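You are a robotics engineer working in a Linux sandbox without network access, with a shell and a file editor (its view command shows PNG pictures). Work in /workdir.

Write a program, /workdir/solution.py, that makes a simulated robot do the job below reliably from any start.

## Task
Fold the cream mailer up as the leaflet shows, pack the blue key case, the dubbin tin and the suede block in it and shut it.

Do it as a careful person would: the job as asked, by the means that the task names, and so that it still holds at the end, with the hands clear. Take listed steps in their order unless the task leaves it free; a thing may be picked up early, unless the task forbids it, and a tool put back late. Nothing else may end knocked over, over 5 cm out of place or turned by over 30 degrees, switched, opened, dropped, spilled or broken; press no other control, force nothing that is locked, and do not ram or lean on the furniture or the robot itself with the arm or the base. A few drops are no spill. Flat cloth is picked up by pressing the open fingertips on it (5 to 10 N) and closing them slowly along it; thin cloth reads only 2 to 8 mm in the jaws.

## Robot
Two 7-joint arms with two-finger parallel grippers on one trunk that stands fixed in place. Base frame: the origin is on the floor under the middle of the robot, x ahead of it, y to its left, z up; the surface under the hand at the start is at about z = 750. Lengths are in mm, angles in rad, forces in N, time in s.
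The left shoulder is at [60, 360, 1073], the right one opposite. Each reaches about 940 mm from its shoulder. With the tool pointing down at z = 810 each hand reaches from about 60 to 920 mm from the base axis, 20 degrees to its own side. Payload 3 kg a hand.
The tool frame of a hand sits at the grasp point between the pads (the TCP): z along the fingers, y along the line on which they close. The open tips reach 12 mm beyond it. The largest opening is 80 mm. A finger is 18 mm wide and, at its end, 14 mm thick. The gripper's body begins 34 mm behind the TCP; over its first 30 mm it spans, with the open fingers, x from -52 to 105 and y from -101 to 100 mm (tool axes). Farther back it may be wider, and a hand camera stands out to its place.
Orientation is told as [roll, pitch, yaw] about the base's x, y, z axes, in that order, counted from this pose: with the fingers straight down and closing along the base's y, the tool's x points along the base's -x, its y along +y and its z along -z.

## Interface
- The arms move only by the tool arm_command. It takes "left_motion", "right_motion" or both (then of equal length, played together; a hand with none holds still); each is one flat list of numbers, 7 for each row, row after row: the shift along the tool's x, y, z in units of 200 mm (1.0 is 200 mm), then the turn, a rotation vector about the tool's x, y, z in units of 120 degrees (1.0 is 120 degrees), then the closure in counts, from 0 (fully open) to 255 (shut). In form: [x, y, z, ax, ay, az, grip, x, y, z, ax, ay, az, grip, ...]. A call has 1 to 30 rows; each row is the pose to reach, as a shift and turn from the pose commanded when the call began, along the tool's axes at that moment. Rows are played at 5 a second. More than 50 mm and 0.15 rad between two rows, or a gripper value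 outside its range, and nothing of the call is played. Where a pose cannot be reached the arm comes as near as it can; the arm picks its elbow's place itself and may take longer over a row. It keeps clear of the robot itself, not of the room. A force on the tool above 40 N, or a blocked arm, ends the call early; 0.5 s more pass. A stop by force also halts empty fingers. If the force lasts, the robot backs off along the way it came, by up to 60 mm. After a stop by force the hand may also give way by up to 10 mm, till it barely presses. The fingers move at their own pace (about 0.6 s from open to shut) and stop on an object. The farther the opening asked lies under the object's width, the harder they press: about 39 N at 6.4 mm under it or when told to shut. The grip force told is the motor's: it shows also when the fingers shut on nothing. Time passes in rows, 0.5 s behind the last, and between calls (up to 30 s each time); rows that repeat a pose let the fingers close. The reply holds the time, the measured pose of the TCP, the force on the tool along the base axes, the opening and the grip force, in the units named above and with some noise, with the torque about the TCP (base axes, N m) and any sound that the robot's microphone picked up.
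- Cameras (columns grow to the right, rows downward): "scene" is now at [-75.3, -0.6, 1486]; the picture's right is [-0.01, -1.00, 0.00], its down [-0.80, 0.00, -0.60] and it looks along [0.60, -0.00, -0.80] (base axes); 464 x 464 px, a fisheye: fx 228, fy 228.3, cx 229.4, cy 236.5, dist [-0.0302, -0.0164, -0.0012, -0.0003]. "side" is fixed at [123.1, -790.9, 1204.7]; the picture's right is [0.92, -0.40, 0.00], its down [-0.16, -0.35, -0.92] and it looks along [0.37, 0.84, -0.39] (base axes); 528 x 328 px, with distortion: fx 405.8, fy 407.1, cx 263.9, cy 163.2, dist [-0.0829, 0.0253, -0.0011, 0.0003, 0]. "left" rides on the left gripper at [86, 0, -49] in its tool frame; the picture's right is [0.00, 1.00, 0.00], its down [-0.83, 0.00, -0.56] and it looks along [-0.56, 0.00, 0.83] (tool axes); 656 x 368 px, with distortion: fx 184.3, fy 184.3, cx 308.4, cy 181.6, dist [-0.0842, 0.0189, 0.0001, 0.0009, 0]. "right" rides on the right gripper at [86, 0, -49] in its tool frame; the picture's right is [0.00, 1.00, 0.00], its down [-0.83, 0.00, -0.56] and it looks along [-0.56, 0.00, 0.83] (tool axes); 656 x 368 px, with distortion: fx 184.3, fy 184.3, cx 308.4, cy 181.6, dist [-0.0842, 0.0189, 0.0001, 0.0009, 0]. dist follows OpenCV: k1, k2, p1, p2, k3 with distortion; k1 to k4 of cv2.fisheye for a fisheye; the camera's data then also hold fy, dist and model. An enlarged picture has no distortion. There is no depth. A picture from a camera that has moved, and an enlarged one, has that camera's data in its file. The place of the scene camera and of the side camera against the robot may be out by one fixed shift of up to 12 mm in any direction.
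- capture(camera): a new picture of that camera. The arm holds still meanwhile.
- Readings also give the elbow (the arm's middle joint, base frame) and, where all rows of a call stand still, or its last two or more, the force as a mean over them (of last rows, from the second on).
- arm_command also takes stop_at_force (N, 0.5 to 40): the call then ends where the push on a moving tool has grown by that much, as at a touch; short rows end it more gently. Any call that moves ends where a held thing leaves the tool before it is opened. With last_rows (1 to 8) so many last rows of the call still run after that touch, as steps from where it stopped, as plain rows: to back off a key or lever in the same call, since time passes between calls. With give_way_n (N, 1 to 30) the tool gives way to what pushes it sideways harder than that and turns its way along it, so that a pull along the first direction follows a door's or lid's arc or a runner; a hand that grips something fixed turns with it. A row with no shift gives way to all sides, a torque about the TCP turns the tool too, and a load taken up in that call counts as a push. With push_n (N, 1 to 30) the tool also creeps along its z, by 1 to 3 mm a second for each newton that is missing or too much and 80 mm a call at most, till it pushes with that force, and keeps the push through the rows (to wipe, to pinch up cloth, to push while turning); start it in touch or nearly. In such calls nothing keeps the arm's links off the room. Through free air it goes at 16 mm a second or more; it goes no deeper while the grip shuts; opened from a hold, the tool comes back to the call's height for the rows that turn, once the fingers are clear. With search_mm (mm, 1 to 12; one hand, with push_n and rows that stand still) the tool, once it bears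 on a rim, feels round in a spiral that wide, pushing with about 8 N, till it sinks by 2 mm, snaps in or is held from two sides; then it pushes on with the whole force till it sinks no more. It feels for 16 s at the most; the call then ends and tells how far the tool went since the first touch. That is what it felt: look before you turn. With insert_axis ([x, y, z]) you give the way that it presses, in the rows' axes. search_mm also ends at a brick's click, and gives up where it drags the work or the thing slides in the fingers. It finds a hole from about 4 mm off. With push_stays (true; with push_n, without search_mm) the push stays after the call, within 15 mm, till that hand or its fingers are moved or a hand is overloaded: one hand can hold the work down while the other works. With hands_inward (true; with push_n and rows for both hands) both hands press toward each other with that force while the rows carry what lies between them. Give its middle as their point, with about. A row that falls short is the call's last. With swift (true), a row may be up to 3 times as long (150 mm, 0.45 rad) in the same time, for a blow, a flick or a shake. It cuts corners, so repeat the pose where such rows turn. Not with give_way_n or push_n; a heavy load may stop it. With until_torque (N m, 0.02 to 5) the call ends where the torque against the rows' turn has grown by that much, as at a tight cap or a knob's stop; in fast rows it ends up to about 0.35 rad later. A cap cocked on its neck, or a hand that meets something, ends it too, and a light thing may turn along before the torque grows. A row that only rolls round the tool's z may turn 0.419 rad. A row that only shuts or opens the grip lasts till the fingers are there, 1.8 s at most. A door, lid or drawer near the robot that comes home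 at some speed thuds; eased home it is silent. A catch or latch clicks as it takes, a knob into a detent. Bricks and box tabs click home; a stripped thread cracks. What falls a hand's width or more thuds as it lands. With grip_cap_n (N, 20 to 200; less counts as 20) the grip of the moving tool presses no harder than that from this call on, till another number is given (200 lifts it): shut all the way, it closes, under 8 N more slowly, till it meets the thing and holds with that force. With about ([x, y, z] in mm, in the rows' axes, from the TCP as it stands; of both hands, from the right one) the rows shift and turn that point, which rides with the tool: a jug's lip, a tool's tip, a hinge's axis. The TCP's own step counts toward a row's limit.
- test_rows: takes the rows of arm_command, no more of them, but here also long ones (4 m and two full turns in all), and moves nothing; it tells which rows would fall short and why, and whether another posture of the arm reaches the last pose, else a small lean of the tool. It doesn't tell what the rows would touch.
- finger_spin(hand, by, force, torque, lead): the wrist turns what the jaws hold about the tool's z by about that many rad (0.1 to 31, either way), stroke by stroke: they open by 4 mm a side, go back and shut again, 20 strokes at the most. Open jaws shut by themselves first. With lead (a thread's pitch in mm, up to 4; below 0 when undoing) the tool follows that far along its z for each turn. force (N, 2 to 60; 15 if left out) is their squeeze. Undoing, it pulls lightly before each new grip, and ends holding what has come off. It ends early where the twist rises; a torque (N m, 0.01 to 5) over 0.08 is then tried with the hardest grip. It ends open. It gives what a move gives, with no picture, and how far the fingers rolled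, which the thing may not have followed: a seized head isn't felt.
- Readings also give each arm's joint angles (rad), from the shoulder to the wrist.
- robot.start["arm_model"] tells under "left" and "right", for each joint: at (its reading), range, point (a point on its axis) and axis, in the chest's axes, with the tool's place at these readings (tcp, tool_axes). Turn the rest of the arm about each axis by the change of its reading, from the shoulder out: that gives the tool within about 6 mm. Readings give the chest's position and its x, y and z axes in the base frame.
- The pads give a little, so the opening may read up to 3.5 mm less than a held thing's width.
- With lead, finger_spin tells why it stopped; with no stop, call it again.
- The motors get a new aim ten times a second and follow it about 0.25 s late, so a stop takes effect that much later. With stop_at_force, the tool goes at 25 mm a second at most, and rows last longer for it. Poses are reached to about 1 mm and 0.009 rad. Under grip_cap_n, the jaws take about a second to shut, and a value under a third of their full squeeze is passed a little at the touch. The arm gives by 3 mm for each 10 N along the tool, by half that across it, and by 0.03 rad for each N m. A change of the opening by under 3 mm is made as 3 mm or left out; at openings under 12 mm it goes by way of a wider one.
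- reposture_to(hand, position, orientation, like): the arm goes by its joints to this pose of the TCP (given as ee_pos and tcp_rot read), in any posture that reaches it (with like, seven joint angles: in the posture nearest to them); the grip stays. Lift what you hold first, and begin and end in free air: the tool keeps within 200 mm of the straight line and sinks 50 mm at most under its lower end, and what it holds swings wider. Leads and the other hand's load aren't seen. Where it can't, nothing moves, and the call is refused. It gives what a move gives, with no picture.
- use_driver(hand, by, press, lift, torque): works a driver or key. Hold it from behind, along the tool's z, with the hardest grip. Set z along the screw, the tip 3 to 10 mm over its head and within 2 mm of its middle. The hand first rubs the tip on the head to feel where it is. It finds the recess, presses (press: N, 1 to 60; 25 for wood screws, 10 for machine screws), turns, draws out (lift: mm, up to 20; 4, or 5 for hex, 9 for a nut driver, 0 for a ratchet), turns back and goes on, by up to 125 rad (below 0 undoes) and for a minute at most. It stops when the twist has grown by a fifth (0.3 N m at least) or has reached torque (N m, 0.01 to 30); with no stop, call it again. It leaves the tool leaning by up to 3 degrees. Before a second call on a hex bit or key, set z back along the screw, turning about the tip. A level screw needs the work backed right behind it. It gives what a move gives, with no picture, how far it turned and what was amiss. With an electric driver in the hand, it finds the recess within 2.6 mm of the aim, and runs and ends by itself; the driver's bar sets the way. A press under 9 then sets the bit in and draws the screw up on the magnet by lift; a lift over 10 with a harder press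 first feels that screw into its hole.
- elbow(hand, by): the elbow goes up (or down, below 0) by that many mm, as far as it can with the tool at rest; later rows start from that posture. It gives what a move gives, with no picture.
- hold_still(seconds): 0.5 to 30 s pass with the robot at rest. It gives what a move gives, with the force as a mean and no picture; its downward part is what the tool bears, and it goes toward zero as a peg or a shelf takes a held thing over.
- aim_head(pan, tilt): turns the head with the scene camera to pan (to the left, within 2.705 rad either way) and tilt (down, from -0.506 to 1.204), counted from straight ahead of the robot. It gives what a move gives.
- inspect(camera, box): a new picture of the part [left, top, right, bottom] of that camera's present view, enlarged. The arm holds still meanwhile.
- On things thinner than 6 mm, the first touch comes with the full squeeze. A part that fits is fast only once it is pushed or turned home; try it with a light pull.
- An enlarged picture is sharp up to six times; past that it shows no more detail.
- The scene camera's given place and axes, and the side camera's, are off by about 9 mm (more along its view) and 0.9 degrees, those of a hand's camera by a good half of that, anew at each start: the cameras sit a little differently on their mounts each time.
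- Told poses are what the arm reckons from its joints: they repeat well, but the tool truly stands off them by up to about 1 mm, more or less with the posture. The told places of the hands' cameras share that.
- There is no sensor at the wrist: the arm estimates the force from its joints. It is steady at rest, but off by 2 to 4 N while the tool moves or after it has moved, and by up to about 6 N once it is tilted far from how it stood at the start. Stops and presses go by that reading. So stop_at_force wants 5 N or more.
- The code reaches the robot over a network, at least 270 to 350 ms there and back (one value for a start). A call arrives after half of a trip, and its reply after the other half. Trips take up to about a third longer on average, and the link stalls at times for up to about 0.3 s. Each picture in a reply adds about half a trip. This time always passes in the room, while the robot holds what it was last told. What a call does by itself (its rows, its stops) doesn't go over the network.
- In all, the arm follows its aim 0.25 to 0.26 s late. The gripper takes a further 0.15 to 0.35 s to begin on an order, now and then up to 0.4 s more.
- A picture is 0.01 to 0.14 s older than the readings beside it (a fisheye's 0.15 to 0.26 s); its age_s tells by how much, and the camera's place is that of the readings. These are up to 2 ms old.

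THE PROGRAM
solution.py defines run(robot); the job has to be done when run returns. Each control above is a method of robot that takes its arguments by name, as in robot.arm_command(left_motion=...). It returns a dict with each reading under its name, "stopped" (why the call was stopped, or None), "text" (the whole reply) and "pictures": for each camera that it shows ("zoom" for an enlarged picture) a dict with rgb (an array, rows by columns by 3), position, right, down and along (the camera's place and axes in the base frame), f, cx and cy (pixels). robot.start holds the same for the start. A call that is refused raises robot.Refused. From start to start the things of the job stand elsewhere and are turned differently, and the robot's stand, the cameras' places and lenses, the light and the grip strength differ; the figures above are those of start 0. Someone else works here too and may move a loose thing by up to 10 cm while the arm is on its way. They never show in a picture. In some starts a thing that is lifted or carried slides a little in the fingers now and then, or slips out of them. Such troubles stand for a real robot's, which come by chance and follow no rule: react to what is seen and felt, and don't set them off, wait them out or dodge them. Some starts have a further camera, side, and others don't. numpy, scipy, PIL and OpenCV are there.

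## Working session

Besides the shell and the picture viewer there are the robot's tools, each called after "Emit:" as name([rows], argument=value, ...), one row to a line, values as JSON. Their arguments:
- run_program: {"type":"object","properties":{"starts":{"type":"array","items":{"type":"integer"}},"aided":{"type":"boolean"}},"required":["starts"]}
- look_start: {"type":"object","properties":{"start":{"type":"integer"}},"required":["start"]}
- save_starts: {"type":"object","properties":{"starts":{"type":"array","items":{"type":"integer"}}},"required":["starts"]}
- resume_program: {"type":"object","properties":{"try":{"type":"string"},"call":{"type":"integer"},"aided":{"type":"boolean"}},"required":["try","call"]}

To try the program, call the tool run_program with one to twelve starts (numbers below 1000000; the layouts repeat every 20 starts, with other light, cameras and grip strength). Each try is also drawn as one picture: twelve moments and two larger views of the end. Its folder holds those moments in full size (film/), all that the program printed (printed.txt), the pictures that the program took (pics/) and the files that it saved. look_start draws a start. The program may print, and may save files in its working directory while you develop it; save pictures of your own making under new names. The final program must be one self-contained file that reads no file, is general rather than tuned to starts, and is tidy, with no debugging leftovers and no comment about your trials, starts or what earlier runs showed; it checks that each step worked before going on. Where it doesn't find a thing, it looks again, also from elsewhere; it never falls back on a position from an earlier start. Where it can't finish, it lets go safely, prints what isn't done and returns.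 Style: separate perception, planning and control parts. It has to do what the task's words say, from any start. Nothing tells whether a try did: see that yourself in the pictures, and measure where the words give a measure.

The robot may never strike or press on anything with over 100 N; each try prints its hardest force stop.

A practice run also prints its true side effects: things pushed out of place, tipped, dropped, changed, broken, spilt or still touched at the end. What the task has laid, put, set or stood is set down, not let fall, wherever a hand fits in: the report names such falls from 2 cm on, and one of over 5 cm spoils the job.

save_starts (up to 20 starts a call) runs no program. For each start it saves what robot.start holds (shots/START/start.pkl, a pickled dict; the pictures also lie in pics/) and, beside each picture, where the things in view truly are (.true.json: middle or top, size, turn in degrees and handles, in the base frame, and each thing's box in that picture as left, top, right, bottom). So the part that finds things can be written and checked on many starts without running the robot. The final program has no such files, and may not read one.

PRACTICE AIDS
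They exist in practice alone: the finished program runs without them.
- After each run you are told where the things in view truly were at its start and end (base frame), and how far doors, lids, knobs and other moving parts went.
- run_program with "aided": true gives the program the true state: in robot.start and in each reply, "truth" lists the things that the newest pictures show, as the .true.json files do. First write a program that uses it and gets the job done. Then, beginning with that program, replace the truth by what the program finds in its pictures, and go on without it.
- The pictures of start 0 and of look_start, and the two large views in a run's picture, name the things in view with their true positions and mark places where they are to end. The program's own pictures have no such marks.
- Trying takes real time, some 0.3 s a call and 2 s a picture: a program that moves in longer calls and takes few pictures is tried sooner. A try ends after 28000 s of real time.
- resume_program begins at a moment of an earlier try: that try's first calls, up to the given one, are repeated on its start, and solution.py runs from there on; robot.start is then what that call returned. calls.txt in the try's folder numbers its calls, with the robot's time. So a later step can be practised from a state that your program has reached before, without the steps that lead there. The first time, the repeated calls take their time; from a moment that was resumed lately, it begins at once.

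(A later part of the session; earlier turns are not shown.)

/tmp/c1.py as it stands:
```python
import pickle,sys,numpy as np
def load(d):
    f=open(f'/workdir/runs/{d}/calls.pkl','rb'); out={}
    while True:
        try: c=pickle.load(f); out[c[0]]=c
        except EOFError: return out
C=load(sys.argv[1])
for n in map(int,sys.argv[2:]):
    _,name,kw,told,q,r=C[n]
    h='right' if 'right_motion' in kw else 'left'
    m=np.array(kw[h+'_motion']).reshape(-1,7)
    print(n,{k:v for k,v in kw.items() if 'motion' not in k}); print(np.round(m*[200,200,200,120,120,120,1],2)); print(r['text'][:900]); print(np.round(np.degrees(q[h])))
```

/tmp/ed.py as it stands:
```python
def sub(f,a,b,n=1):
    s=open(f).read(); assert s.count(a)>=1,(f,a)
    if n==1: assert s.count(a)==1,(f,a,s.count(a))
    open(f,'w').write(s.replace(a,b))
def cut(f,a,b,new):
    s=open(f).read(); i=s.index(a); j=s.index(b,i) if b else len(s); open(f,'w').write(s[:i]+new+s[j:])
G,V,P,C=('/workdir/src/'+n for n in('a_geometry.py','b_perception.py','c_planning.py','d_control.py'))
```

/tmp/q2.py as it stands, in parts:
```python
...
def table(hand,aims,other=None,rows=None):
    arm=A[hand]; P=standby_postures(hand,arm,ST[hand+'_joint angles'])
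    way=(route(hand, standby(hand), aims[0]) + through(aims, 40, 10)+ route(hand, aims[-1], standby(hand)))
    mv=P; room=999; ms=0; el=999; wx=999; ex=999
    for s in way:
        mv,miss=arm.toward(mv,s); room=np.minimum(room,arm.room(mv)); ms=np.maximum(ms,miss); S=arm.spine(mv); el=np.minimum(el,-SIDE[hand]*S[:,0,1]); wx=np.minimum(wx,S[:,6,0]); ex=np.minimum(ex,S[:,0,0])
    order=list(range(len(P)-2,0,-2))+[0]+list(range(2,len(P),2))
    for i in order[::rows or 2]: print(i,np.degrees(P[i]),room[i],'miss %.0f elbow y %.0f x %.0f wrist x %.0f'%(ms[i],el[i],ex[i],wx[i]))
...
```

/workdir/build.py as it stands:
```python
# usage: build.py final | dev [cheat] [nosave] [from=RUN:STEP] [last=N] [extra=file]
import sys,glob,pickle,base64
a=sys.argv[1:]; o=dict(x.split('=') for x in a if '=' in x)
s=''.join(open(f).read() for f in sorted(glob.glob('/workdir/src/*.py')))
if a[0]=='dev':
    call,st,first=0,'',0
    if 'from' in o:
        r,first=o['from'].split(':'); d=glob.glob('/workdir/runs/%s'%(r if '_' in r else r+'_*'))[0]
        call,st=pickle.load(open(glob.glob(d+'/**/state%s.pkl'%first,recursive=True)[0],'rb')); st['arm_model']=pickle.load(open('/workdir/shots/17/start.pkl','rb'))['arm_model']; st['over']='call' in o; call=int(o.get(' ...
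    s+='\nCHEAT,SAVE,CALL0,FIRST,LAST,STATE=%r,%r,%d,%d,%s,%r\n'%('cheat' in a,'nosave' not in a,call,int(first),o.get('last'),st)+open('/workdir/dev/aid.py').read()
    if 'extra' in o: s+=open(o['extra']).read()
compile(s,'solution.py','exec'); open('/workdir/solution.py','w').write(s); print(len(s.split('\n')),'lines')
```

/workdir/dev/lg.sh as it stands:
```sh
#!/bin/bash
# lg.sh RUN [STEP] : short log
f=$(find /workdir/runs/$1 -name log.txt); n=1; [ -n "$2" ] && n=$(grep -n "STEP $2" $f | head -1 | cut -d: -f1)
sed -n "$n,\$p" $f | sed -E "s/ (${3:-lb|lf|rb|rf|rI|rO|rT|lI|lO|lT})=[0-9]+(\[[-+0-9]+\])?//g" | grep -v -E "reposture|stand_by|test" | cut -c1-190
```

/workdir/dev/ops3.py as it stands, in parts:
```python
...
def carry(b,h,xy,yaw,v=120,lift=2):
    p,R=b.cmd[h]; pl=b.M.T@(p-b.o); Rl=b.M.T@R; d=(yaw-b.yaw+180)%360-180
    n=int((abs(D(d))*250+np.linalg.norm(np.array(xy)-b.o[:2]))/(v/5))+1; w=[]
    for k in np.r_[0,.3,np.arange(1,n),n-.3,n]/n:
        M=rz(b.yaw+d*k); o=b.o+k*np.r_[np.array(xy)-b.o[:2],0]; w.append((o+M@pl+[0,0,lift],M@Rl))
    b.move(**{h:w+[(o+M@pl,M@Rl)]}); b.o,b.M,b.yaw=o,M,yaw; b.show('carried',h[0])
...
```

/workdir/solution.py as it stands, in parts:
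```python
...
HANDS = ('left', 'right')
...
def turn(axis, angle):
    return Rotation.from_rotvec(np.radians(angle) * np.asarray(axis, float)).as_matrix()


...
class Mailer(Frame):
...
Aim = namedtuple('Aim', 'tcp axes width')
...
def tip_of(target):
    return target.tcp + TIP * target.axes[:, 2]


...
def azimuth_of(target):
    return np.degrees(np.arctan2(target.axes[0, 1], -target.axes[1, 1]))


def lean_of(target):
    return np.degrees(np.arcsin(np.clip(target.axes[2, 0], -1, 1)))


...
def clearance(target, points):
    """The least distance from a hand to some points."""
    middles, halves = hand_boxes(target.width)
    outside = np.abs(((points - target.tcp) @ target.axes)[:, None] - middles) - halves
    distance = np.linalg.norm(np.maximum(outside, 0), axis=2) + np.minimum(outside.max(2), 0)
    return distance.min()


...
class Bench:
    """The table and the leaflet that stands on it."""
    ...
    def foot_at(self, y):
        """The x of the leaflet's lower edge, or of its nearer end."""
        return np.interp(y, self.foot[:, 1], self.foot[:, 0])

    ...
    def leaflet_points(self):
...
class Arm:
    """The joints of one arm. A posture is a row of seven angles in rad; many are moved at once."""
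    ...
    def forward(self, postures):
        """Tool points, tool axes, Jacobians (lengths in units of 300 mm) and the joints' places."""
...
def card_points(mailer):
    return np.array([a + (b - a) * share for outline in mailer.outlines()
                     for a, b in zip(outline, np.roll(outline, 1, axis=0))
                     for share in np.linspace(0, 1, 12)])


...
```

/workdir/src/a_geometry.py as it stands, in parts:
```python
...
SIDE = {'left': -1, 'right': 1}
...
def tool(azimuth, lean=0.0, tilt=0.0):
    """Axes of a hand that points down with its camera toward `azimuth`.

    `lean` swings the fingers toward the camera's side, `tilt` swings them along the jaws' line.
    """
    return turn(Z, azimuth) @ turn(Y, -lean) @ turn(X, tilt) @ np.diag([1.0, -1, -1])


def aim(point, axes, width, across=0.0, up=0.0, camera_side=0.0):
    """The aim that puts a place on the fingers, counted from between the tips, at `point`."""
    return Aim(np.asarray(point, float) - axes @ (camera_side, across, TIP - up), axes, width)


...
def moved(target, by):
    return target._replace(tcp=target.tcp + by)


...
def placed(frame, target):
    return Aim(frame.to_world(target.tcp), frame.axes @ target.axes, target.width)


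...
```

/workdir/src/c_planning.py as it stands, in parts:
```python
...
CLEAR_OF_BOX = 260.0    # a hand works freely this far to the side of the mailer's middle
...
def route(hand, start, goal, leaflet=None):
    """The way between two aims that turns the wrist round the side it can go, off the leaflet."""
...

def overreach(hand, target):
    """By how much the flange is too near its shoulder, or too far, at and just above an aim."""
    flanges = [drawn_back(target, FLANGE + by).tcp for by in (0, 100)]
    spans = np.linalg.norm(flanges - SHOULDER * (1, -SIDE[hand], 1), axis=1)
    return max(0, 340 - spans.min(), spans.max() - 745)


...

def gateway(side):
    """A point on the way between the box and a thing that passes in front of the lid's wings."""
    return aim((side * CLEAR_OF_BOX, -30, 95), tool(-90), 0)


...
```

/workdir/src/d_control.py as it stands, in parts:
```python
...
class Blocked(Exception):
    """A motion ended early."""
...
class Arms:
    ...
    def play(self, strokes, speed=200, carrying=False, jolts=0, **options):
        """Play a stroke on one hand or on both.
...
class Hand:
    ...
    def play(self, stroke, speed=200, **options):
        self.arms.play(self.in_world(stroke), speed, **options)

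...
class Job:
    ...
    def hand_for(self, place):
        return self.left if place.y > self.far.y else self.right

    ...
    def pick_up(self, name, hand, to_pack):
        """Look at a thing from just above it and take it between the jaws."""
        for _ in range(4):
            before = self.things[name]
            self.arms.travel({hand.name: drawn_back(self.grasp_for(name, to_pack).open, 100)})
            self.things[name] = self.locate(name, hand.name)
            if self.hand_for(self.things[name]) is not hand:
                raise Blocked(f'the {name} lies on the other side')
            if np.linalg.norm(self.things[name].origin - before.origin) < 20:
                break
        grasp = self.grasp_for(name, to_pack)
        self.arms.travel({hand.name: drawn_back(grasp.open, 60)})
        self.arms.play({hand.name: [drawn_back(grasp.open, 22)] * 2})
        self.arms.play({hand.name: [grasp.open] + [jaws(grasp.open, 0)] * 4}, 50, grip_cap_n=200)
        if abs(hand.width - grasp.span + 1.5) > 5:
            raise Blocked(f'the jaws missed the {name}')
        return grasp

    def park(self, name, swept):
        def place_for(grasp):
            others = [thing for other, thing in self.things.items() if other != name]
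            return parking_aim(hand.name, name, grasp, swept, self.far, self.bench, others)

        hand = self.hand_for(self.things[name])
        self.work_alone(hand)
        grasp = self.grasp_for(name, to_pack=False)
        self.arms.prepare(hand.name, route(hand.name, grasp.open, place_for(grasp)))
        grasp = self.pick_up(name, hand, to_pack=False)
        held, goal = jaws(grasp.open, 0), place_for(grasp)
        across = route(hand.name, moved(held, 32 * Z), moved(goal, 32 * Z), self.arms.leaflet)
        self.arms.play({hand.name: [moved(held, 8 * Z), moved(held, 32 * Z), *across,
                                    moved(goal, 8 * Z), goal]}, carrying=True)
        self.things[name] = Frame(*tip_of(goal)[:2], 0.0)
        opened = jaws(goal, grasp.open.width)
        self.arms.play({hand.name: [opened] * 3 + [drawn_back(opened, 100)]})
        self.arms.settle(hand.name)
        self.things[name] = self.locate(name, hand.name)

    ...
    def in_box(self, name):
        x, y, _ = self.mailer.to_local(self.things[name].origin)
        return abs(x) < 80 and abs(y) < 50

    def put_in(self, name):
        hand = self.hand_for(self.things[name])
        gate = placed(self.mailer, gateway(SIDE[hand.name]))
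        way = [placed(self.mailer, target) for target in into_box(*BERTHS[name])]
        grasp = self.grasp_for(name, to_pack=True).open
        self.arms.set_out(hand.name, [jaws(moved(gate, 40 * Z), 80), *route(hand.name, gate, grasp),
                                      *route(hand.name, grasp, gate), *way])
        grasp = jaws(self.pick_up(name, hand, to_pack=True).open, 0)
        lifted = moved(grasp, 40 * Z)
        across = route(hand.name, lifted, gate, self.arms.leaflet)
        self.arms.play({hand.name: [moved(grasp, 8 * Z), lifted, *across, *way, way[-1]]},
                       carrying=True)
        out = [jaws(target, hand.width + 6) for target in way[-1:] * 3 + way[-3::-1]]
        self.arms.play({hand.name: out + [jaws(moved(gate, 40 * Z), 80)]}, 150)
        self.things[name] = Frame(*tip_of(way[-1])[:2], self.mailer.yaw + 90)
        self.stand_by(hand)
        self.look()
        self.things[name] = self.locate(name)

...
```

```bash
cd /workdir; grep -h -c "" runs/0*_start*/log.txt | wc -l; grep "held thing" runs/0[3-6]*_start*/log.txt | awk '{print $3}' | sed 's/:.*//' | sort | uniq -c; grep -E "(put_in|park|pick_up):.*!!" runs/0[3-6]*_start*/log.txt | cut -c1-230 | tail -12; grep -l -i -E "someone|moved by" runs/*/printed.txt runs/*/calls.txt 2>/dev/null | head
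```

```text
99
     24 clamp_wing
      6 hook
      5 leave_front
      1 lock
      6 park
      4 put_in
      5 roll_and_lock
      1 take_tuck
      1 turn_wing
runs/044_start17/log.txt:#275 576s put_in:1465 L(-281.2 87.5 65.6)(0 -0 -1) w1.9 | (-0 0 1) y0 t0 T=21 lI=89 lO=89 lT=90 lb=89 lf=89 rO=89 rT=90 !! stopped in row 8 (left hand): the held thing left the tool; the commanded pose is 
runs/045_start30/log.txt:#35 71s park:1367 R(155.3 304.1 36.4)(0 -3 -0) w6.7 | (-1 0 1) y-0 t0  !! stopped in row 12 (right hand): the held thing left the tool; the commanded pose is now th
runs/045_start38/log.txt:#33 64s park:1367 R(301.2 193.5 37.3)(-3 2 -1) w8.8 | (0 0 1) y-0 t0  !! stopped in row 4 (right hand): the held thing left the tool; the commanded pose is now the
runs/046_start34/log.txt:#53 109s park:1413 R(-309.4 12.2 34.4)(-1 2 1) w0.0 j4:9 | (0 0 1) y0 t0  !! stopped in row 5 (right hand): the held thing left the tool; the commanded pose is now the
runs/046_start38/log.txt:#25 45s park:1413 L(-233.2 313.4 17.3)(-0 -0 0) w0.0 | (0 0 1) y-0 t0  !! stopped in row 17 (left hand): the held thing left the tool; the commanded pose is now the
runs/048_start31/log.txt:#48 89s park:1461 R(161.2 -153.1 37.1)(-1 -3 0) w3.5 | (0 0 1) y-0 t0  !! stopped in row 16 (right hand): the held thing left the tool; the commanded pose is now th
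runs/053_start46/log.txt:#412 906s put_in:2129 R(287.5 112.9 64.3)(-0 0 -1) w0.0 g26 | (0 0 1) y0 t0 B=89 F=90 L=-1 T=51 rI=89 rO=89 rT=89 rb=89 rf=89 !! stopped in row 7 (right hand): the held thing left the tool; the commanded p
runs/053_start48/log.txt:#400 862s put_in:2129 L(-289.8 -26.7 76.1)(1 -1 3) w29.4 | (-0 -1 1) y-0 t0 B=89 F=89 T=23 lI=88 lO=89 lT=90 lb=89 lf=89 !! stopped in row 4 (left hand): the held thing left the tool; the commanded pose is
runs/057_start72/log.txt:#389 795s put_in:2164 R(254.2 -29.4 94.5)(-1 0 1) w0.0 | (-0 -0 1) y0 t0 B=89 F=90 L=-1 T=22 rI=88 rO=89 rT=90 rb=89 rf=89 !! stopped in row 8 (right hand): the held thing left the tool; the commanded pose
runs/057_start77/log.txt:#38 72s park:1856 R(251.3 202.1 39.5)(2 -0 0) w0.0 g27 | (-0 0 1) y-1 t0  !! stopped in row 5 (right hand): the held thing left the tool; the commanded pose is now the
```

```bash
cd /workdir; cat > /tmp/e3.py <<'EOF'
exec(open('/tmp/ed.py').read())
sub(C,'''        lifted = moved(grasp, 40 * Z)
        across = route(hand.name, lifted, gate, self.arms.leaflet)
        self.arms.play({hand.name: [moved(grasp, 8 * Z), lifted, *across, *way, way[-1]]},
                       carrying=True)
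''','''        low = carry(hand.name, grasp, placed(self.mailer, gateway(SIDE[hand.name], 5)),
                    self.arms.leaflet)
        self.arms.play({hand.name: [*low, gate, *way, way[-1]]}, carrying=True)
''')
sub(C,'''        across = route(hand.name, moved(held, 32 * Z), moved(goal, 32 * Z), self.arms.leaflet)
        self.arms.play({hand.name: [moved(held, 8 * Z), moved(held, 32 * Z), *across,
                                    moved(goal, 8 * Z), goal]}, carrying=True)
''','''        low = carry(hand.name, held, goal, self.arms.leaflet)
        self.arms.play({hand.name: [*low, moved(goal, 8 * Z), goal]}, carrying=True)
''')
sub(P,'''def overreach(hand, target):''','''def carry(hand, start, goal, leaflet):
    """Lift a thing just clear of the others and take it to above a place on the table."""
    lifted = moved(start, 32 * Z)
    return [moved(start, 8 * Z), lifted, *route(hand, lifted, moved(goal, 32 * Z), leaflet)]


def overreach(hand, target):''')
sub(P,'''def gateway(side):
    """A point on the way between the box and a thing that passes in front of the lid's wings."""
    return aim((side * CLEAR_OF_BOX, -30, 95), tool(-90), 0)
''','''def gateway(side, height=95):
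    """A point on the way between the box and a thing that passes in front of the lid's wings."""
    return aim((side * CLEAR_OF_BOX, -30, height), tool(-90), 0)
''')
sub(C,'''            if self.hand_for(self.things[name]) is not hand:
                raise Blocked(f'the {name} lies on the other side')
''','''            if self.hand_for(self.things[name]) is not hand or to_pack and self.in_box(name):
                raise Blocked(f'the {name} lies elsewhere')
''')
EOF
python3 /tmp/e3.py; grep -n "STEP" runs/057_start72/log.txt | sed -n 7,10p; sed -n 385,392p runs/057_start72/calls.txt | cut -c1-200; python3 build.py dev nosave from=057_start72:7 last=8
```

```text
223:== STEP 6 roll the left wall over (call 307)
255:== STEP 7 pack the things (call 348)
305:== STEP 8 turn the left wing in (call 416)
319:== STEP 9 shut the lid (call 434)
385 786.4 s inspect
386 788.4 s arm_command
387 789.7 s arm_command
388 793.0 s arm_command
389 795.2 s arm_command
390 796.6 s arm_command
391 798.6 s arm_command
392 800.0 s arm_command
resume 057_start72 call 348
2448 lines
```

Emit:
resume_program(try="057_start72", call=348, aided=true)

```text
start 72: the program ran to its end; ended at 843 s after 67 calls; force stops 2, the hardest at 40 N; side effects: none; picture: runs/065_start72/film.png
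truly, at the start (base frame, mm): cream mailer middle [439.0, 43.0, 751.0], turned -88.0 degrees; blue key case middle [549.0, 298.0, 758.0], turned -177.0 degrees; cream mailer inside top [443.0, 43.0, 753.0], turned -88.0 degrees; dubbin tin middle [489.0, -299.0, 758.0], turned 176.0 degrees; suede block middle [364.0, -391.0, 758.0], turned 9.0 degrees; cream mailer left lid wing middle [608.0, 155.0, 751.0], turned to 0.0 degrees (shut 90.0, open 0.0); cream mailer lid middle [611.0, 50.0, 751.0], turned to -0.0 degrees (shut 90.0, open 0.0); cream mailer left back ear middle [520.0, 161.0, 751.0], turned to 0.0 degrees (shut 90.0, open 0.0); cream mailer back wall middle [526.0, 47.0, 751.0], turned to -0.0 degrees (shut 90.0, open 0.0); cream mailer tuck flap middle [693.0, 53.0, 751.0], turned to -0.0 degrees (shut 90.0, open 0.0); cream mailer left outer wall middle [434.0, 167.0, 751.0], turned to -0.0 degrees (shut 90.0, open 0.0); cream mailer left wall top middle [433.0, 201.0, 751.0], turned to 0.0 degrees (shut 90.0, open 0.0); cream mailer right lid wing middle [616.0, -54.0, 751.0], turned to 0.0 degrees (shut 90.0, open 0.0); cream mailer left inner wall middle [431.0, 234.0, 751.0], turned to 0.0 degrees (shut 90.0, open 0.0); cream mailer right back ear middle [529.0, -68.0, 751.0], turned to 0.0 degrees (shut 90.0, open 0.0); leaflet middle [761.0, -182.0, 895.0], turned -103.0 degrees
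truly, at the end (base frame, mm): cream mailer middle [463.0, 3.0, 751.0], turned -90.0 degrees; blue key case middle [465.0, 45.0, 761.0], turned -180.0 degrees; cream mailer inside top [467.0, 3.0, 753.0], turned -90.0 degrees; dubbin tin middle [468.0, -39.0, 761.0], turned -173.0 degrees; suede block middle [470.0, 3.0, 761.0], turned 0.0 degrees; cream mailer right lid wing middle [523.0, -101.0, 868.0], turned to 0.1 degrees (shut 90.0, open 0.0); cream mailer tuck flap middle [515.0, 3.0, 947.0], turned to 22.1 degrees (shut 90.0, open 0.0); cream mailer right wall top middle [463.0, -87.0, 813.0], turned to 90.4 degrees (shut 90.0, open 0.0); cream mailer lid middle [522.0, 3.0, 867.0], turned to -1.3 degrees (shut 90.0, open 0.0); cream mailer right outer wall middle [463.0, -90.0, 782.0], turned to 89.5 degrees (shut 90.0, open 0.0); cream mailer right back ear middle [495.0, -87.0, 781.0], turned to 89.5 degrees (shut 90.0, open 0.0); cream mailer right inner wall middle [463.0, -83.0, 782.0], turned to 88.9 degrees (shut 90.0, open 0.0); cream mailer right front ear middle [432.0, -87.0, 781.0], turned to 89.5 degrees (shut 90.0, open 0.0); leaflet middle [775.0, -187.0, 895.0], turned -107.0 degrees
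truly, parts that move: cream mailer left lid wing turns from 90 (shut) to 0 (open) degrees: 0 at the start, 0 to 0.2 on the way, 0.1 at the end; cream mailer lid turns from 90 (shut) to 0 (open) degrees: -0 at the start, -1.9 to 9.7 on the way, -1.3 at the end; cream mailer left back ear turns from 90 (shut) to 0 (open) degrees: 0 at the start, -18.5 to 150.1 on the way, 89.5 at the end; cream mailer back wall turns from 90 (shut) to 0 (open) degrees: -0 at the start, -0 to 145.4 on the way, 89.3 at the end; cream mailer tuck flap turns from 90 (shut) to 0 (open) degrees: -0 at the start, -0 to 55 on the way, 22.1 at the end; cream mailer left outer wall turns from 90 (shut) to 0 (open) degrees: -0 at the start, -0 to 90.4 on the way, 89.5 at the end; cream mailer left wall top turns from 90 (shut) to 0 (open) degrees: 0 at the start, -0.1 to 90.4 on the way, 89.7 at the end; cream mailer right lid wing turns from 90 (shut) to 0 (open) degrees: 0 at the start, 0 to 0.2 on the way, 0.1 at the end
OK 842 s, real 183 s
```

```bash
cd /workdir; bash dev/lg.sh 065_start72 | grep -E "put_in|by (left|right|scene)|TROUBLE" | cut -c1-170
```

```text
#350 716s put_in:2203 L(-259.5 -31.0 135.3)(1 -2 -0) w80.0 | (-0 -0 1) y-0 t0 B=89 F=90 T=25 
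   blue key case by left(1) at (552 299 3) err (1.5 1.0 0.0) z 8.0 tilt 0 local (-295 88)
#356 730s put_in:2208 L(-41.8 4.4 24.3)(-0 -2 0) w49.4 g23 | (-0 -0 4) y-0 t3 B=89 F=90 
#357 735s put_in:2210 L(-260.1 -30.1 135.5)(1 -1 0) w80.0 | (-0 -0 1) y-0 t0 B=89 F=90 L=-1 T=23 
   blue key case by scene(2) at (476 44 0) err (10.7 -1.4 0.1) z 11.0 tilt 0 local (-42 2)
#366 748s put_in:2203 R(258.9 -30.3 134.7)(0 1 -0) w80.0 | (0 -1 1) y-0 t0 B=89 F=90 L=-1 T=23 
   dubbin tin by right(1) at (490 -298 -10) err (0.5 0.5 -6.5) z 8.0 tilt 0 local (302 25)
#372 761s put_in:2208 R(41.7 5.1 24.0)(-0 -0 0) w46.4 g22 | (0 -1 3) y-0 t2 B=89 F=90 L=-1 
#373 766s put_in:2210 R(261.3 -30.5 135.2)(-2 3 -1) w80.0 | (0 -1 1) y-0 t0 B=89 F=90 L=-1 T=22 
   dubbin tin by scene(2) at (470 -39 0) err (1.7 0.3 -6.9) z 11.0 tilt 0 local (42 5)
#382 780s put_in:2203 R(259.6 -29.7 135.0)(-0 1 0) w80.0 | (0 -0 1) y-0 t0 B=89 F=90 L=-1 T=22 
   suede block by right(1) at (398 -397 0) err (-1.5 0.7 -0.5) z 8.0 tilt 0 local (401 -65)
#388 791s put_in:2208 R(258.9 -29.7 36.6)(-1 0 0) w0.0 g18 | (0 -0 1) y-0 t0 B=89 F=90 L=-1 T=22 !! stopped in row 7 (right hand): the held thing left the tool; the comma
#399 813s put_in:2203 R(260.3 -30.8 135.2)(1 2 -1) w79.8 | (0 -1 1) y-0 t0 B=89 F=90 L=-1 T=22 
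   suede block by right(1) at (422 -307 0) err (-0.5 -0.8 0.0) z 8.0 tilt 0 local (309 -41)
   suede block by right(1) at (422 -306 0) err (-1.0 0.2 0.0) z 8.0 tilt 0 local (309 -41)
#407 829s put_in:2208 R(0.3 4.1 24.2)(0 1 -0) w27.5 g23 | (0 -1 2) y-0 t1 B=89 F=90 
#408 833s put_in:2210 R(260.5 -30.8 135.8)(-3 1 -0) w79.8 | (0 -1 1) y-0 t0 B=89 F=90 L=-1 T=22 
   suede block by scene(2) at (462 3 0) err (-7.5 0.2 0.1) z 11.0 tilt 0 local (0 7)
```

```bash
cd /workdir; cat > /tmp/c5.py <<'EOF'
import pickle,glob,sys,numpy as np
for d in sorted(sum((glob.glob(f'/workdir/runs/{r}_start*') for r in sys.argv[1:]),[])):
    out=[];last=None
    for k in range(1,11):
        try: n,st=pickle.load(open(f'{d}/state{k}.pkl','rb'))
        except Exception: continue
        t=st['true'].get('leaflet')
        if not t: continue
        v=np.array([*t['centre'][:2],t['yaw']])
        if last is not None and np.abs(v-last).max()>0.9: out.append(f'step{k-1}:{np.round(v-last,1)}')
        last=v
    print(d[-11:],last,*out)
EOF
python3 /tmp/c5.py 057 062
```

```text
057_start60 [ 774.  -80. -102.] step3:[ 1.  0. -1.]
057_start63 [ 835.   94. -100.]
057_start68 [842.  55. -91.]
057_start69 [813. 140. -91.]
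057_start70 [811. -29. -96.] step7:[24. -4.  5.]
057_start71 [914.  27. -85.] step7:[4. 1. 1.]
057_start72 [ 775. -187. -107.] step2:[ 3. -1. -1.] step3:[11. -4. -3.]
057_start73 [851. 134. -85.]
057_start75 [872.  43. -93.] step3:[15.  0. -3.]
057_start76 [784. -25. -94.]
057_start77 [ 775.  -69. -100.]
057_start78 [897. 182. -91.]
062_start80 [ 773.  -80. -101.]
062_start81 [848.  40. -96.]
062_start82 [788.  22. -93.]
062_start83 [ 835.   94. -100.]
062_start84 [814. 124. -88.]
062_start85 [779. 173. -90.] step3:[1. 0. 0.]
062_start86 [803. 175. -92.] step3:[1. 0. 0.] step4:[7. 0. 2.]
062_start87 [874.   3. -90.]
062_start94 [876.  49. -90.]
062_start96 [786. -25. -94.] step3:[2. 0. 0.]
062_start97 [783. -69. -99.] step3:[8. 0. 1.]
062_start99 [903. 104. -86.]
```

```bash
cd /workdir; python3 build.py final; cat > /tmp/c6.py <<'EOF'
import sys,re,glob
exec(open('/workdir/solution.py').read())
exec(open('/tmp/c1.py').read().split('C=load')[0])
model=pickle.load(open('/workdir/shots/17/start.pkl','rb'))
def scan(d,step,lim=14):
    n0,st=pickle.load(open(f'/workdir/runs/{d}/state{step}.pkl','rb')); n1,_=pickle.load(open(f'/workdir/runs/{d}/state{step+1}.pkl','rb'))
    t=st['true']['leaflet']; b=Bench(*st['bench'])
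    c=np.array(t['centre']); ax=turn(Z,t['yaw'])
    print(d,step,'leaflet',c,t['yaw'],t.get('size'),'est foot',np.round(b.foot.ravel()))
    L=b.leaflet_points()
    log={int(m[1]):m[2] for m in re.finditer(r'#(\d+) \d+s (\S+)',open(f'/workdir/runs/{d}/log.txt').read())}
    for n,(_,name,kw,told,q,r) in load(d).items():
        if not n0<n<=n1: continue
        for h in HANDS:
            if name=='reposture_to':
                if kw['hand']==h:
                    arm=Arm(st.get('arm_model',model['arm_model'])[h],[0,0,1073]); Q=np.linspace(q[h],r[h+'_joint angles'],20); tcp,axes,_,_=arm.forward(Q)
                    cl=[clearance(Aim(a,b_,80),L) for a,b_ in zip(tcp,axes)]
                    if min(cl)<lim+30: print('  ',n,'reposture',h,'%.0f'%min(cl))
                continue
            if h+'_motion' not in kw: continue
            tcp,axes,_=told[h]; rows=np.array(kw[h+'_motion']).reshape(-1,7)
            aims=[Aim(tcp+axes@(200*x[:3]),axes@turn(x[3:6],120),80*(1-x[6]/255)) for x in rows]
            cl=[clearance(a,L) for a in aims]; i=int(np.argmin(cl))
            if cl[i]<lim: print('  ',n,log.get(n),h,'row %d/%d'%(i+1,len(cl)),'%.0f'%cl[i],np.round(tip_of(aims[i])),'az %.0f lean %.0f tilt %.0f'%(azimuth_of(aims[i]),lean_of(aims[i]),np.degrees(np.arcsin(aims[i].axes[2,1]))))
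for a in sys.argv[1:]:
    d,s=a.split(':'); scan(d,int(s))
EOF
python3 /tmp/c6.py 057_start70:7 057_start71:7 057_start72:2 057_start72:3 057_start75:3 062_start97:3 062_start96:3 062_start86:3 062_start86:4 062_start85:3
```

```text
2326 lines
057_start70 7 leaflet [787. -25. 895.] -101.0 [420.0, 136.0, 290.0] est foot [ 679. -225.  761.  205.]
057_start71 7 leaflet [910.  26. 895.] -86.0 [420.0, 136.0, 290.0] est foot [ 852. -189.  825.  241.]
057_start72 2 leaflet [ 761. -182.  895.] -103.0 [420.0, 136.0, 290.0] est foot [ 643. -383.  737.   47.]
057_start72 3 leaflet [ 764. -183.  895.] -104.0 [420.0, 136.0, 290.0] est foot [ 643. -383.  737.   47.]
057_start75 3 leaflet [857.  43. 895.] -90.0 [420.0, 136.0, 290.0] est foot [ 789. -169.  786.  261.]
062_start97 3 leaflet [775. -69. 895.] -100.0 [420.0, 136.0, 290.0] est foot [ 669. -271.  745.  159.]
062_start96 3 leaflet [784. -25. 895.] -94.0 [420.0, 136.0, 290.0] est foot [ 699. -233.  730.  197.]
062_start86 3 leaflet [795. 175. 895.] -94.0 [420.0, 136.0, 290.0] est foot [709. -29. 743. 401.]
062_start86 4 leaflet [796. 175. 895.] -94.0 [420.0, 136.0, 290.0] est foot [709. -29. 743. 401.]
062_start85 3 leaflet [778. 173. 895.] -90.0 [420.0, 136.0, 290.0] est foot [710. -37. 711. 393.]
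```

```bash
cd /workdir; ls runs/057_start70 runs/062_start86 | head -40; sed -i 's/def scan(d,step,lim=14)/def scan(d,step,lim=45)/' /tmp/c6.py; python3 /tmp/c6.py 057_start70:7 057_start71:7 057_start72:3 057_start75:3 062_start97:3 062_start86:4
```

```text
runs/057_start70:
011_calib.pkl
016_thing.pkl
018_thing.pkl
020_thing.pkl
024_thing.pkl
033_look.pkl
037_thing.pkl
039_thing.pkl
045_thing.pkl
050_thing.pkl
056_thing.pkl
063_look.pkl
073_look.pkl
079_look.pkl
086_look.pkl
092_look.pkl
107_look.pkl
117_look.pkl
127_look.pkl
133_look.pkl
139_look.pkl
144_look.pkl
161_look.pkl
167_look.pkl
178_look.pkl
184_look.pkl
197_look.pkl
212_look.pkl
219_look.pkl
225_look.pkl
230_look.pkl
244_look.pkl
254_look.pkl
271_look.pkl
281_look.pkl
287_look.pkl
306_look.pkl
329_look.pkl
347_look.pkl
057_start70 7 leaflet [787. -25. 895.] -101.0 [420.0, 136.0, 290.0] est foot [ 679. -225.  761.  205.]
   408 pick_up:1838 right row 1/2 45 [ 598. -281.  776.] az -180 lean 0 tilt 0
   409 pick_up:1839 right row 3/7 40 [ 598. -281.  754.] az -180 lean 0 tilt 0
   410 put_in:2164 right row 1/21 42 [ 598. -281.  762.] az -180 lean 0 tilt 0
057_start71 7 leaflet [910.  26. 895.] -86.0 [420.0, 136.0, 290.0] est foot [ 852. -189.  825.  241.]
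057_start72 3 leaflet [ 764. -183.  895.] -104.0 [420.0, 136.0, 290.0] est foot [ 643. -383.  737.   47.]
   143 lever:1891 right row 9/18 35 [594.  14. 754.] az -89 lean -0 tilt 3
   144 lever:1896 right row 1/2 42 [585.  13. 739.] az -89 lean 0 tilt 0
   145 lever:1896 right row 1/2 42 [585.  13. 739.] az -89 lean 0 tilt 0
   146 lever:1896 right row 1/2 42 [585.  12. 738.] az -89 lean 0 tilt -0
   147 lever:1896 right row 1/2 42 [585.  12. 738.] az -89 lean 0 tilt -0
   148 lever:1899 right row 4/4 42 [585.  12. 737.] az -89 lean 0 tilt -0
   149 lever:1905 right row 1/6 45 [585.  12. 739.] az -89 lean 0 tilt -2
   161 lever:1891 right row 9/18 35 [592.  13. 754.] az -90 lean -0 tilt 3
   162 lever:1896 right row 1/2 44 [584.  12. 741.] az -90 lean -0 tilt -1
   163 lever:1896 right row 1/2 45 [584.  12. 740.] az -90 lean -0 tilt -1
   164 lever:1899 right row 4/4 45 [584.  12. 740.] az -90 lean 0 tilt -1
   176 swing:1998 right row 8/30 25 [595. -27. 752.] az -90 lean 0 tilt 2
057_start75 3 leaflet [857.  43. 895.] -90.0 [420.0, 136.0, 290.0] est foot [ 789. -169.  786.  261.]
   150 lever:1891 right row 9/18 20 [674.  25. 754.] az -89 lean -0 tilt 4
   151 lever:1896 right row 1/2 28 [665.  25. 739.] az -89 lean 0 tilt 0
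   152 lever:1896 right row 1/2 28 [665.  24. 737.] az -89 lean 0 tilt 0
   153 lever:1899 right row 4/4 28 [665.  24. 737.] az -89 lean 0 tilt 0
   154 lever:1905 right row 1/6 30 [665.  24. 738.] az -89 lean -0 tilt -2
   155 lever:1909 right row 5/8 38 [667.  25. 795.] az -89 lean 0 tilt 0
   165 lever:1891 right row 9/18 20 [673.  24. 754.] az -89 lean -0 tilt 3
   166 lever:1896 right row 1/2 28 [665.  24. 740.] az -89 lean 0 tilt 0
   167 lever:1896 right row 1/2 28 [665.  24. 739.] az -89 lean -0 tilt 0
   168 lever:1899 right row 4/4 28 [665.  24. 738.] az -89 lean -0 tilt 0
   169 lever:1905 right row 1/6 31 [665.  24. 740.] az -89 lean 0 tilt -2
   173 lever:1909 right row 8/11 39 [667.  24. 795.] az -89 lean -0 tilt 0
   183 lever:1891 right row 9/18 33 [671.  24. 760.] az -90 lean -0 tilt -5
   184 lever:1896 right row 1/2 44 [663.  23. 746.] az -90 lean 0 tilt -9
   185 lever:1896 right row 1/2 44 [662.  23. 744.] az -90 lean -0 tilt -9
   186 lever:1896 right row 1/2 44 [662.  22. 743.] az -90 lean 0 tilt -9
   187 lever:1899 right row 4/4 44 [662.  22. 743.] az -90 lean -0 tilt -9
   188 lever:1905 right row 1/6 44 [662.  22. 743.] az -90 lean 0 tilt -9
   192 lever:1909 right row 8/11 40 [666.  24. 795.] az -90 lean 0 tilt 0
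   199 swing:1998 right row 8/30 22 [673. -19. 752.] az -90 lean 0 tilt 2
062_start97 3 leaflet [775. -69. 895.] -100.0 [420.0, 136.0, 290.0] est foot [ 669. -271.  745.  159.]
   134 lever:1908 right row 9/18 31 [588.  13. 754.] az -88 lean 0 tilt 4
   135 lever:1913 right row 1/2 39 [580.  13. 739.] az -88 lean 0 tilt 0
   136 lever:1913 right row 1/2 39 [579.  12. 738.] az -88 lean 0 tilt 0
   137 lever:1913 right row 1/2 39 [579.  12. 737.] az -88 lean 0 tilt 0
   138 lever:1916 right row 4/4 39 [579.  12. 737.] az -88 lean 0 tilt 0
   139 lever:1922 right row 1/6 42 [579.  12. 739.] az -88 lean 0 tilt -2
   152 lever:1908 right row 9/18 34 [585.  11. 755.] az -89 lean -0 tilt 3
   153 lever:1913 right row 1/2 43 [577.  10. 741.] az -89 lean -0 tilt -2
   154 lever:1913 right row 1/2 43 [577.  10. 739.] az -89 lean -0 tilt -2
   155 lever:1913 right row 1/2 43 [577.   9. 739.] az -89 lean -0 tilt -2
   156 lever:1916 right row 4/4 43 [577.   9. 739.] az -89 lean -0 tilt -2
   157 lever:1922 right row 1/6 45 [577.   9. 741.] az -89 lean -0 tilt -3
   168 swing:2016 right row 8/30 25 [588. -30. 752.] az -89 lean -0 tilt 2
062_start86 4 leaflet [796. 175. 895.] -94.0 [420.0, 136.0, 290.0] est foot [709. -29. 743. 401.]
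```

```bash
cd /workdir; cat > /tmp/c7.py <<'EOF'
import pickle,glob,sys,numpy as np
for d in sys.argv[1:]:
    last=None;prev=None
    for f in sorted(glob.glob(f'/workdir/runs/{d}/[0-9]*.pkl')):
        k=pickle.load(open(f,'rb')); t=k['raw'].get('leaflet')
        if not t: continue
        v=np.array([*t['centre'][:2],t['yaw']]); n=f.split('/')[-1]
        if last is not None and np.abs(v-last).max()>0.9: print(d,prev,'->',n,np.round(v-last,1))
        last=v;prev=n
EOF
python3 /tmp/c7.py 057_start70 057_start71 057_start72 057_start75 062_start86 062_start97; bash dev/lg.sh 057_start70 7 | head -60 | cut -c1-140
```

```text
057_start70 368_look.pkl -> 373_thing.pkl [24. -4.  5.]
057_start71 537_thing.pkl -> 541_thing.pkl [4. 1. 1.]
057_start72 091_look.pkl -> 100_look.pkl [ 3. -1. -1.]
057_start72 100_look.pkl -> 107_look.pkl [ 4. -1. -1.]
057_start72 113_look.pkl -> 118_look.pkl [ 7. -3. -2.]
057_start75 144_look.pkl -> 149_look.pkl [15.  0. -3.]
== STEP 7 pack the things (call 368)
#371 807s put_in:2159 L(-259.2 -31.5 135.2)(-0 0 -1) w80.1 | (-0 -0 1) y-0 t0 B=89 F=89 T=25 
#372 812s pick_up:1830 L(-285.1 155.8 103.9)(1 -1 -0) w74.1 | (-0 -0 1) y-0 t0 B=89 T=25 
   blue key case by left(1) at (616 287 46) err (-0.5 -1.0 0.5) z 8.0 tilt 0 local (-287 154)
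#374 814s pick_up:1837 L(-285.3 153.3 65.0)(-0 -2 0) w74.1 | (-0 -0 1) y-0 t0 B=89 F=89 T=25 
#375 816s pick_up:1838 L(-285.6 153.9 26.5)(-0 -1 0) w74.1 | (-0 -0 1) y-0 t0 B=89 F=89 T=25 
#376 819s pick_up:1839 L(-286.3 154.0 4.0)(0 -2 -0) w49.5 g24 | (-0 -0 1) y-0 t0 B=89 F=89 T=25 
#377 826s put_in:2164 L(-41.9 0.8 27.4)(0 0 0) w49.5 g25 | (-0 -0 3) y-0 t2 B=89 F=89 
#378 827s put_in:2164 L(-42.2 4.7 23.0)(-1 -0 0) w49.5 g25 | (-0 -0 4) y-0 t3 B=89 F=89 
#379 832s put_in:2167 L(-260.2 -30.4 134.3)(1 -1 -1) w80.1 | (-2 -0 1) y-0 t0 B=89 F=89 L=-1 T=23 
   look 1s s0.60 at (464.8 2.4 -90.4) err (0.2 0.4 -0.4) B=89 F=89 L=-1 T=24
   blue key case by scene(2) at (476 41 -0) err (7.8 -1.6 0.6) z 11.0 tilt 0 local (-41 3)
#388 846s put_in:2159 R(259.8 -30.0 134.8)(-0 -1 -0) w79.5 | (-1 -1 1) y0 t0 B=89 F=89 L=-1 T=23 
#389 847s pick_up:1830 R(283.7 35.3 104.0)(0 1 1) w71.4 | (-1 -1 1) y0 t0 B=89 F=89 L=-1 T=23 
   dubbin tin by right(1) at (498 -281 9) err (1.0 0.1 31.0) z 8.0 tilt 0 local (283 34)
#391 850s pick_up:1837 R(283.4 35.3 64.4)(-0 -0 -1) w71.4 | (-1 -1 1) y0 t0 B=89 F=89 L=-1 T=23 
#392 851s pick_up:1838 R(283.4 35.3 26.6)(-1 -1 -1) w71.4 | (-1 -1 1) y0 t0 B=89 F=89 L=-1 T=23 
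#393 854s pick_up:1839 R(283.1 35.1 4.9)(0 -0 0) w46.5 g24 | (-1 -1 1) y0 t0 B=89 F=89 L=-1 T=23 
#394 859s put_in:2164 R(41.3 3.9 23.8)(1 0 -1) w46.5 g25 | (-1 -1 3) y0 t1 B=89 F=89 L=-1 
#395 863s put_in:2167 R(259.9 -29.8 135.7)(-0 -0 -1) w80.1 | (-1 -1 1) y0 t0 B=89 F=89 L=-1 T=22 
   look 1s s0.58 at (465.0 2.6 -90.4) err (0.1 0.6 -0.4) B=89 F=89 L=-1 T=24
   dubbin tin by scene(2) at (470 -39 -0) err (3.0 -0.3 30.6) z 11.0 tilt 0 local (42 2)
#404 877s put_in:2159 R(260.4 -29.4 134.9)(-0 0 0) w80.1 | (-0 -1 1) y0 t0 B=89 F=89 L=-1 T=22 
#405 879s pick_up:1830 R(282.0 134.3 103.4)(-0 -2 1) w54.0 | (-0 -1 1) y0 t0 B=89 L=-1 T=22 
   suede block by right(1) at (598 -281 0) err (-0.5 0.1 0.5) z 8.0 tilt 0 local (283 135)
#407 882s pick_up:1837 R(282.1 134.5 65.1)(0 -1 0) w54.0 | (-0 -1 1) y0 t0 B=89 F=89 L=-1 T=22 
#408 883s pick_up:1838 R(282.9 135.4 26.7)(-1 -2 -2) w54.0 | (-0 -1 1) y0 t0 B=89 F=89 L=-1 T=22 
#409 886s pick_up:1839 R(282.8 134.9 4.7)(-1 -2 -1) w27.3 g24 | (-0 -1 1) y0 t0 B=89 F=89 L=-1 
#410 891s put_in:2164 R(0.4 5.2 24.2)(-1 -1 0) w27.3 g25 | (-0 -1 2) y0 t1 B=89 F=89 
#411 896s put_in:2167 R(260.5 -29.6 135.1)(-1 -1 0) w79.5 | (-0 -1 1) y0 t0 B=89 F=89 L=-1 T=22 
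   look 1s s0.58 at (464.9 2.6 -90.4) err (0.1 0.6 -0.4) B=89 F=89 T=24[+2]
   suede block by scene(2) at (467 2 -0) err (-3.0 0.2 0.6) z 11.0 tilt 0 local (1 5)
== STEP 8 turn the left wing in (call 418)
#420 909s hold_front:2039 R(102.0 -56.7 122.1)(1 -2 2) w53.7 | (-0 -1 1) y0 t0 B=89 F=89 L=-1 T=22 
#421 913s hold_front:2040 R(60.0 -56.3 38.6)(-0 -3 2) w3.0 g25 | (-0 0 1) y0 t0 B=89 F=89 L=-1 
#424 919s clamp_wing:2181 L(-219.1 -30.5 169.8)(-1 -1 -1) w0.0 g20 | (-0 0 2) y0 t0 B=89 F=89 L=-1 
#425 924s clamp_wing:2183 L(-123.1 90.8 123.8)(-1 0 -1) w0.0 g19 | (1 0 2) y0 t0 B=89 F=90 
#426 929s clamp_wing:2184 L(-57.1 58.7 124.6)(-4 -0 -0) w6.3 g3 | (3 2 2) y-2 t0 F=90 T=22 lW=172 
#427 931s turn_wing:2190 L(-57.1 58.7 124.6)(-4 -0 -1) w6.3 g4 | (3 2 2) y-2 t0 F=90 T=22 lW=172 
#428 936s turn_wing:2191 L(-219.4 -29.8 170.6)(-0 -1 -2) w0.0 g18 | (1 0 1) y0 t0 B=90 F=90 
#430 942s leave_front:2043 R(109.8 -56.4 124.8)(-2 -1 0) w56.1 | (1 0 1) y0 t0 B=90 F=89 T=22 lW=98 
   look 2s s0.55 at (465.8 2.1 -90.5) err (0.3 0.5 -0.5) B=91 F=89 T=24[+2] lW=97
== STEP 9 shut the lid (call 435)
#437 954s hold_front:2039 L(-103.9 -58.1 122.1)(0 -0 -2) w54.0 | (0 -1 1) y0 t0 B=90 F=89 T=22 lW=98 
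#438 958s hold_front:2040 L(-58.8 -55.5 39.2)(1 -1 4) w3.0 g25 | (1 -1 1) y-1 t0 B=89 F=90 lW=124 
#448 975s clamp_wing:2181 R(220.5 -29.4 169.4)(1 -1 1) w0.0 g18 | (1 0 1) y-1 t0 B=89 F=90 lW=124 
#449 980s clamp_wing:2183 R(123.5 91.5 123.7)(-2 -2 2) w0.0 g18 | (0 -1 1) y-1 t0 B=89 F=90 lW=124 
#450 984s clamp_wing:2184 R(56.1 58.3 124.9)(2 -3 2) w5.4 g25 | (-2 1 2) y0 t0 F=90 T=22 rW=172 
#451 986s leave_front:2043 L(-61.8 -55.6 39.1)(0 -0 -1) w42.9 | (-5 3 2) y-2 t0 F=90 T=22 rW=172 !! stopped in row 1 (right hand): the held 
#452 988s leave_front:2043 L(-110.0 -55.8 123.7)(2 -1 -1) w55.8 | (-6 4 2) y-3 t0 B=89 T=22 lW=98 rW=172 
   look 2s s0.55 at (472.0 8.7 -93.2) err (0.3 1.0 -0.1) B=90 F=89 T=24[+2] lW=97 rW=172
#458 999s take_tuck:2202 L(-199.3 20.5 270.7)(0 -1 0) w0.0 g20 | (-0 -1 2) y0 t0 B=89 F=90 T=22 lW=98 rW=172 
#459 1004s take_tuck:2203 L(-30.1 73.7 207.5)(0 -1 1) w0.0 g20 | (-0 -1 2) y-1 t0 B=89 F=90 T=22 lW=98 rW=172 
#460 1007s take_tuck:2204 L(-29.6 53.2 156.7)(-2 -5 24) w36.3 g7 | (1 -3 3) y1 t2 B=89 L=2 T=115 lW=98 rW=172 
#461 1009s gather_flaps:2219 L(-29.5 48.6 160.2)(0 -1 6) w27.9 | (1 -2 2) y1 t0 B=89 T=111 lW=98 rW=172 
#462 1011s gather_flaps:2220 R(189.3 39.2 124.8)(-5 -3 3) w42.0 | (-0 -3 2) y0 t0 B=89 T=112 lW=98 rW=103 
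#463 1012s gather_flaps:2221 R(149.2 -8.3 99.4)(-4 -2 2) w64.2 | (-0 -3 2) y0 t0 B=89 T=112 lW=98 rW=103 
   look 2s s0.63 at (469.7 8.9 -93.3) err (0.0 1.2 -0.3) B=90 F=89 T=112 lW=97 rW=103
#467 1020s hold_box:2208 R(88.9 -6.7 73.1)(-4 -3 14) w64.2 | (-0 -1 1) y0 t0 B=89 F=90 T=112 lW=98 rW=103 
#468 1021s hold_box:2209 R(87.9 -6.8 72.8)(-4 -3 21) w64.2 | (-0 -1 1) y0 t0 B=89 F=90 T=112 lW=98 rW=103 
```

```bash
cd /workdir; cat > /tmp/c7.py <<'EOF'
import pickle,glob,sys,numpy as np
for d in sys.argv[1:]:
    last=None;prev=None
    for f in sorted(glob.glob(f'/workdir/runs/{d}/[0-9]*.pkl')):
        k=pickle.load(open(f,'rb')); t=k['raw'].get('leaflet')
        if not t: continue
        v=np.array([*t['centre'][:2],t['yaw']]); n=f.split('/')[-1]
        if last is not None and np.abs(v-last).max()>0.9: print(d,'last seen',prev,'->',n,np.round(v-last,1)); prev=n
        last=v
        if 'leaflet' in k.get('fresh',()) or prev is None: prev=n
EOF
python3 /tmp/c7.py 057_start70 057_start71 057_start72 057_start75; sed -i 's/def scan(d,step,lim=45)/def scan(d,step,lim=18)/' /tmp/c6.py; for r in 057_start70 057_start75 057_start72 062_start86; do python3 /tmp/c6.py $r:1 $r:2 $r:3 $r:4 $r:5 $r:6 | grep -v leaflet; done; grep -h -E "STEP|draw|bench" runs/057_start75/log.txt | head -14 | cut -c1-150
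```

```text
057_start70 last seen 011_calib.pkl -> 373_thing.pkl [24. -4.  5.]
057_start71 last seen 011_calib.pkl -> 541_thing.pkl [4. 1. 1.]
057_start72 last seen 011_calib.pkl -> 100_look.pkl [ 3. -1. -1.]
057_start72 last seen 100_look.pkl -> 107_look.pkl [ 4. -1. -1.]
057_start72 last seen 107_look.pkl -> 118_look.pkl [ 7. -3. -2.]
057_start75 last seen 024_thing.pkl -> 149_look.pkl [15.  0. -3.]
== STEP 0 look the table over (call 0)
   bench (306 -360 456 789 -169 786 261) near (415 0) far 490
== STEP 1 clear the work place (call 20)
== STEP 2 stand the front wall up (call 30)
== STEP 3 stand the back wall up (call 108)
#112 222s draw:1939 R(14.8 -68.3 150.6)(1 0 0) w79.8 | (-1 0 2) y-0 t0 F=58 
#116 229s draw:1942 R(35.3 -55.7 31.3)(-1 1 2) w2.7 g22 | (-2 1 1) y-0 t0 F=89 
#117 232s draw:1944 R(26.7 -190.7 31.8)(-1 1 1) w2.7 g23 | (14 -124 2) y-22 t0 F=89 
#118 235s draw:1948 R(35.1 -56.8 130.9)(-1 1 1) w63.6 | (-1 4 2) y0 t0 F=59 
== STEP 4 turn the ears in (call 212)
#214 422s draw:1939 R(14.4 -65.4 148.4)(-0 1 1) w79.9 | (0 -2 1) y1 t0 B=81 F=82 T=27 lf=-6 rb=-4 rf=-6 
#218 428s draw:1942 R(35.5 -56.0 32.0)(-1 1 0) w2.7 g23 | (0 0 2) y0 t0 B=77 F=90 lf=-6 rb=-4 rf=-6 
#219 431s draw:1944 R(36.3 16.9 32.0)(-1 -1 3) w2.7 g23 | (2 73 2) y0 t0 B=76 F=90 lf=-6 rb=-4 rf=-6 
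#220 434s draw:1948 R(35.7 -56.2 131.9)(-1 2 1) w63.3 | (0 1 1) y0 t0 B=76 F=82 T=27 lf=-6 rb=-4 rf=-6 Traceback (most recent call last):
  File "/tmp/c6.py", line 27, in <module>
    d,s=a.split(':'); scan(d,int(s))
                      ~~~~^^^^^^^^^^
  File "/tmp/c6.py", line 7, in scan
    t=st['true']['leaflet']; b=Bench(*st['bench'])
      ~~~~~~~~~~^^^^^^^^^^^
KeyError: 'leaflet'
```

```bash
cd /workdir; sed -i "s/t=st\['true'\]\['leaflet'\]/t=st['true'].get('leaflet',dict(centre=[0,0,0],yaw=0))/" /tmp/c6.py; for r in 057_start70 057_start75 057_start72 062_start86 062_start97; do echo $r; python3 /tmp/c6.py $r:1 $r:2 $r:3 $r:4 $r:5 $r:6 | grep -v leaflet; done; cat > /tmp/c8.py <<'EOF'
import sys,glob,pickle
exec(open('/workdir/solution.py').read())
for d in sys.argv[1:]:
    n,st=pickle.load(open(f'/workdir/runs/{d}/state1.pkl','rb')); b=Bench(*st['bench']); out=[]
    for f in sorted(glob.glob(f'/workdir/runs/{d}/[0-9]*_look.pkl'))[:22]:
        k=pickle.load(open(f,'rb')); m=Mailer(*k['est']); p=card_points(m)
        near=(p[:,1]>b.foot[0,1])&(p[:,1]<b.foot[1,1])
        out.append('%s:%.0f'%(f[-12:-9],(b.foot_at(p[near,1])+0.21*(p[near,2]-750)-p[near,0]).min()))
    print(d,np.round(st['mailer'][:3]),*out)
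EOF
python3 /tmp/c8.py 057_start70 057_start75 057_start72 057_start71
```

```text
057_start70
057_start75
057_start72
062_start86
062_start97
   37 pick_up:1856 right row 3/7 12 [ 617. -175.  758.] az -155 lean -20 tilt 0
   38 park:1873 right row 1/9 15 [ 617. -175.  766.] az -155 lean -20 tilt 0
057_start70 [ 418.   13. -121.] 033:17 063:17 073:13 079:13 086:10 092:10 107:2 117:-15 127:-19 133:-20 139:88 144:88 161:86 167:86 178:89 184:89 197:98 212:289 219:288 225:169 230:170 244:152
057_start75 [493.  52. -66.] 036:14 049:12 056:12 069:3 075:3 089:0 099:-12 108:-20 115:-20 121:88 126:86 144:82 149:83 158:84 164:84 176:93 182:93 195:98 210:310 217:311 223:236 228:236
057_start72 [439.  44. -88.] 037:3 048:-3 054:-4 070:-9 077:-9 091:-16 100:-23 107:-23 113:90 118:91 136:89 142:89 154:91 160:91 172:101 187:290 194:291 200:170 205:170 220:155 230:152 247:150
057_start71 [ 625. -182.   -5.] 048:1 059:1 066:1 077:0 083:-0 094:-1 100:-1 111:-0 118:-0 129:0 136:1 147:-1 153:-1 166:-1 173:-1 182:-1 188:-1 198:-2 210:-9 214:-9 223:-9 230:-9
```

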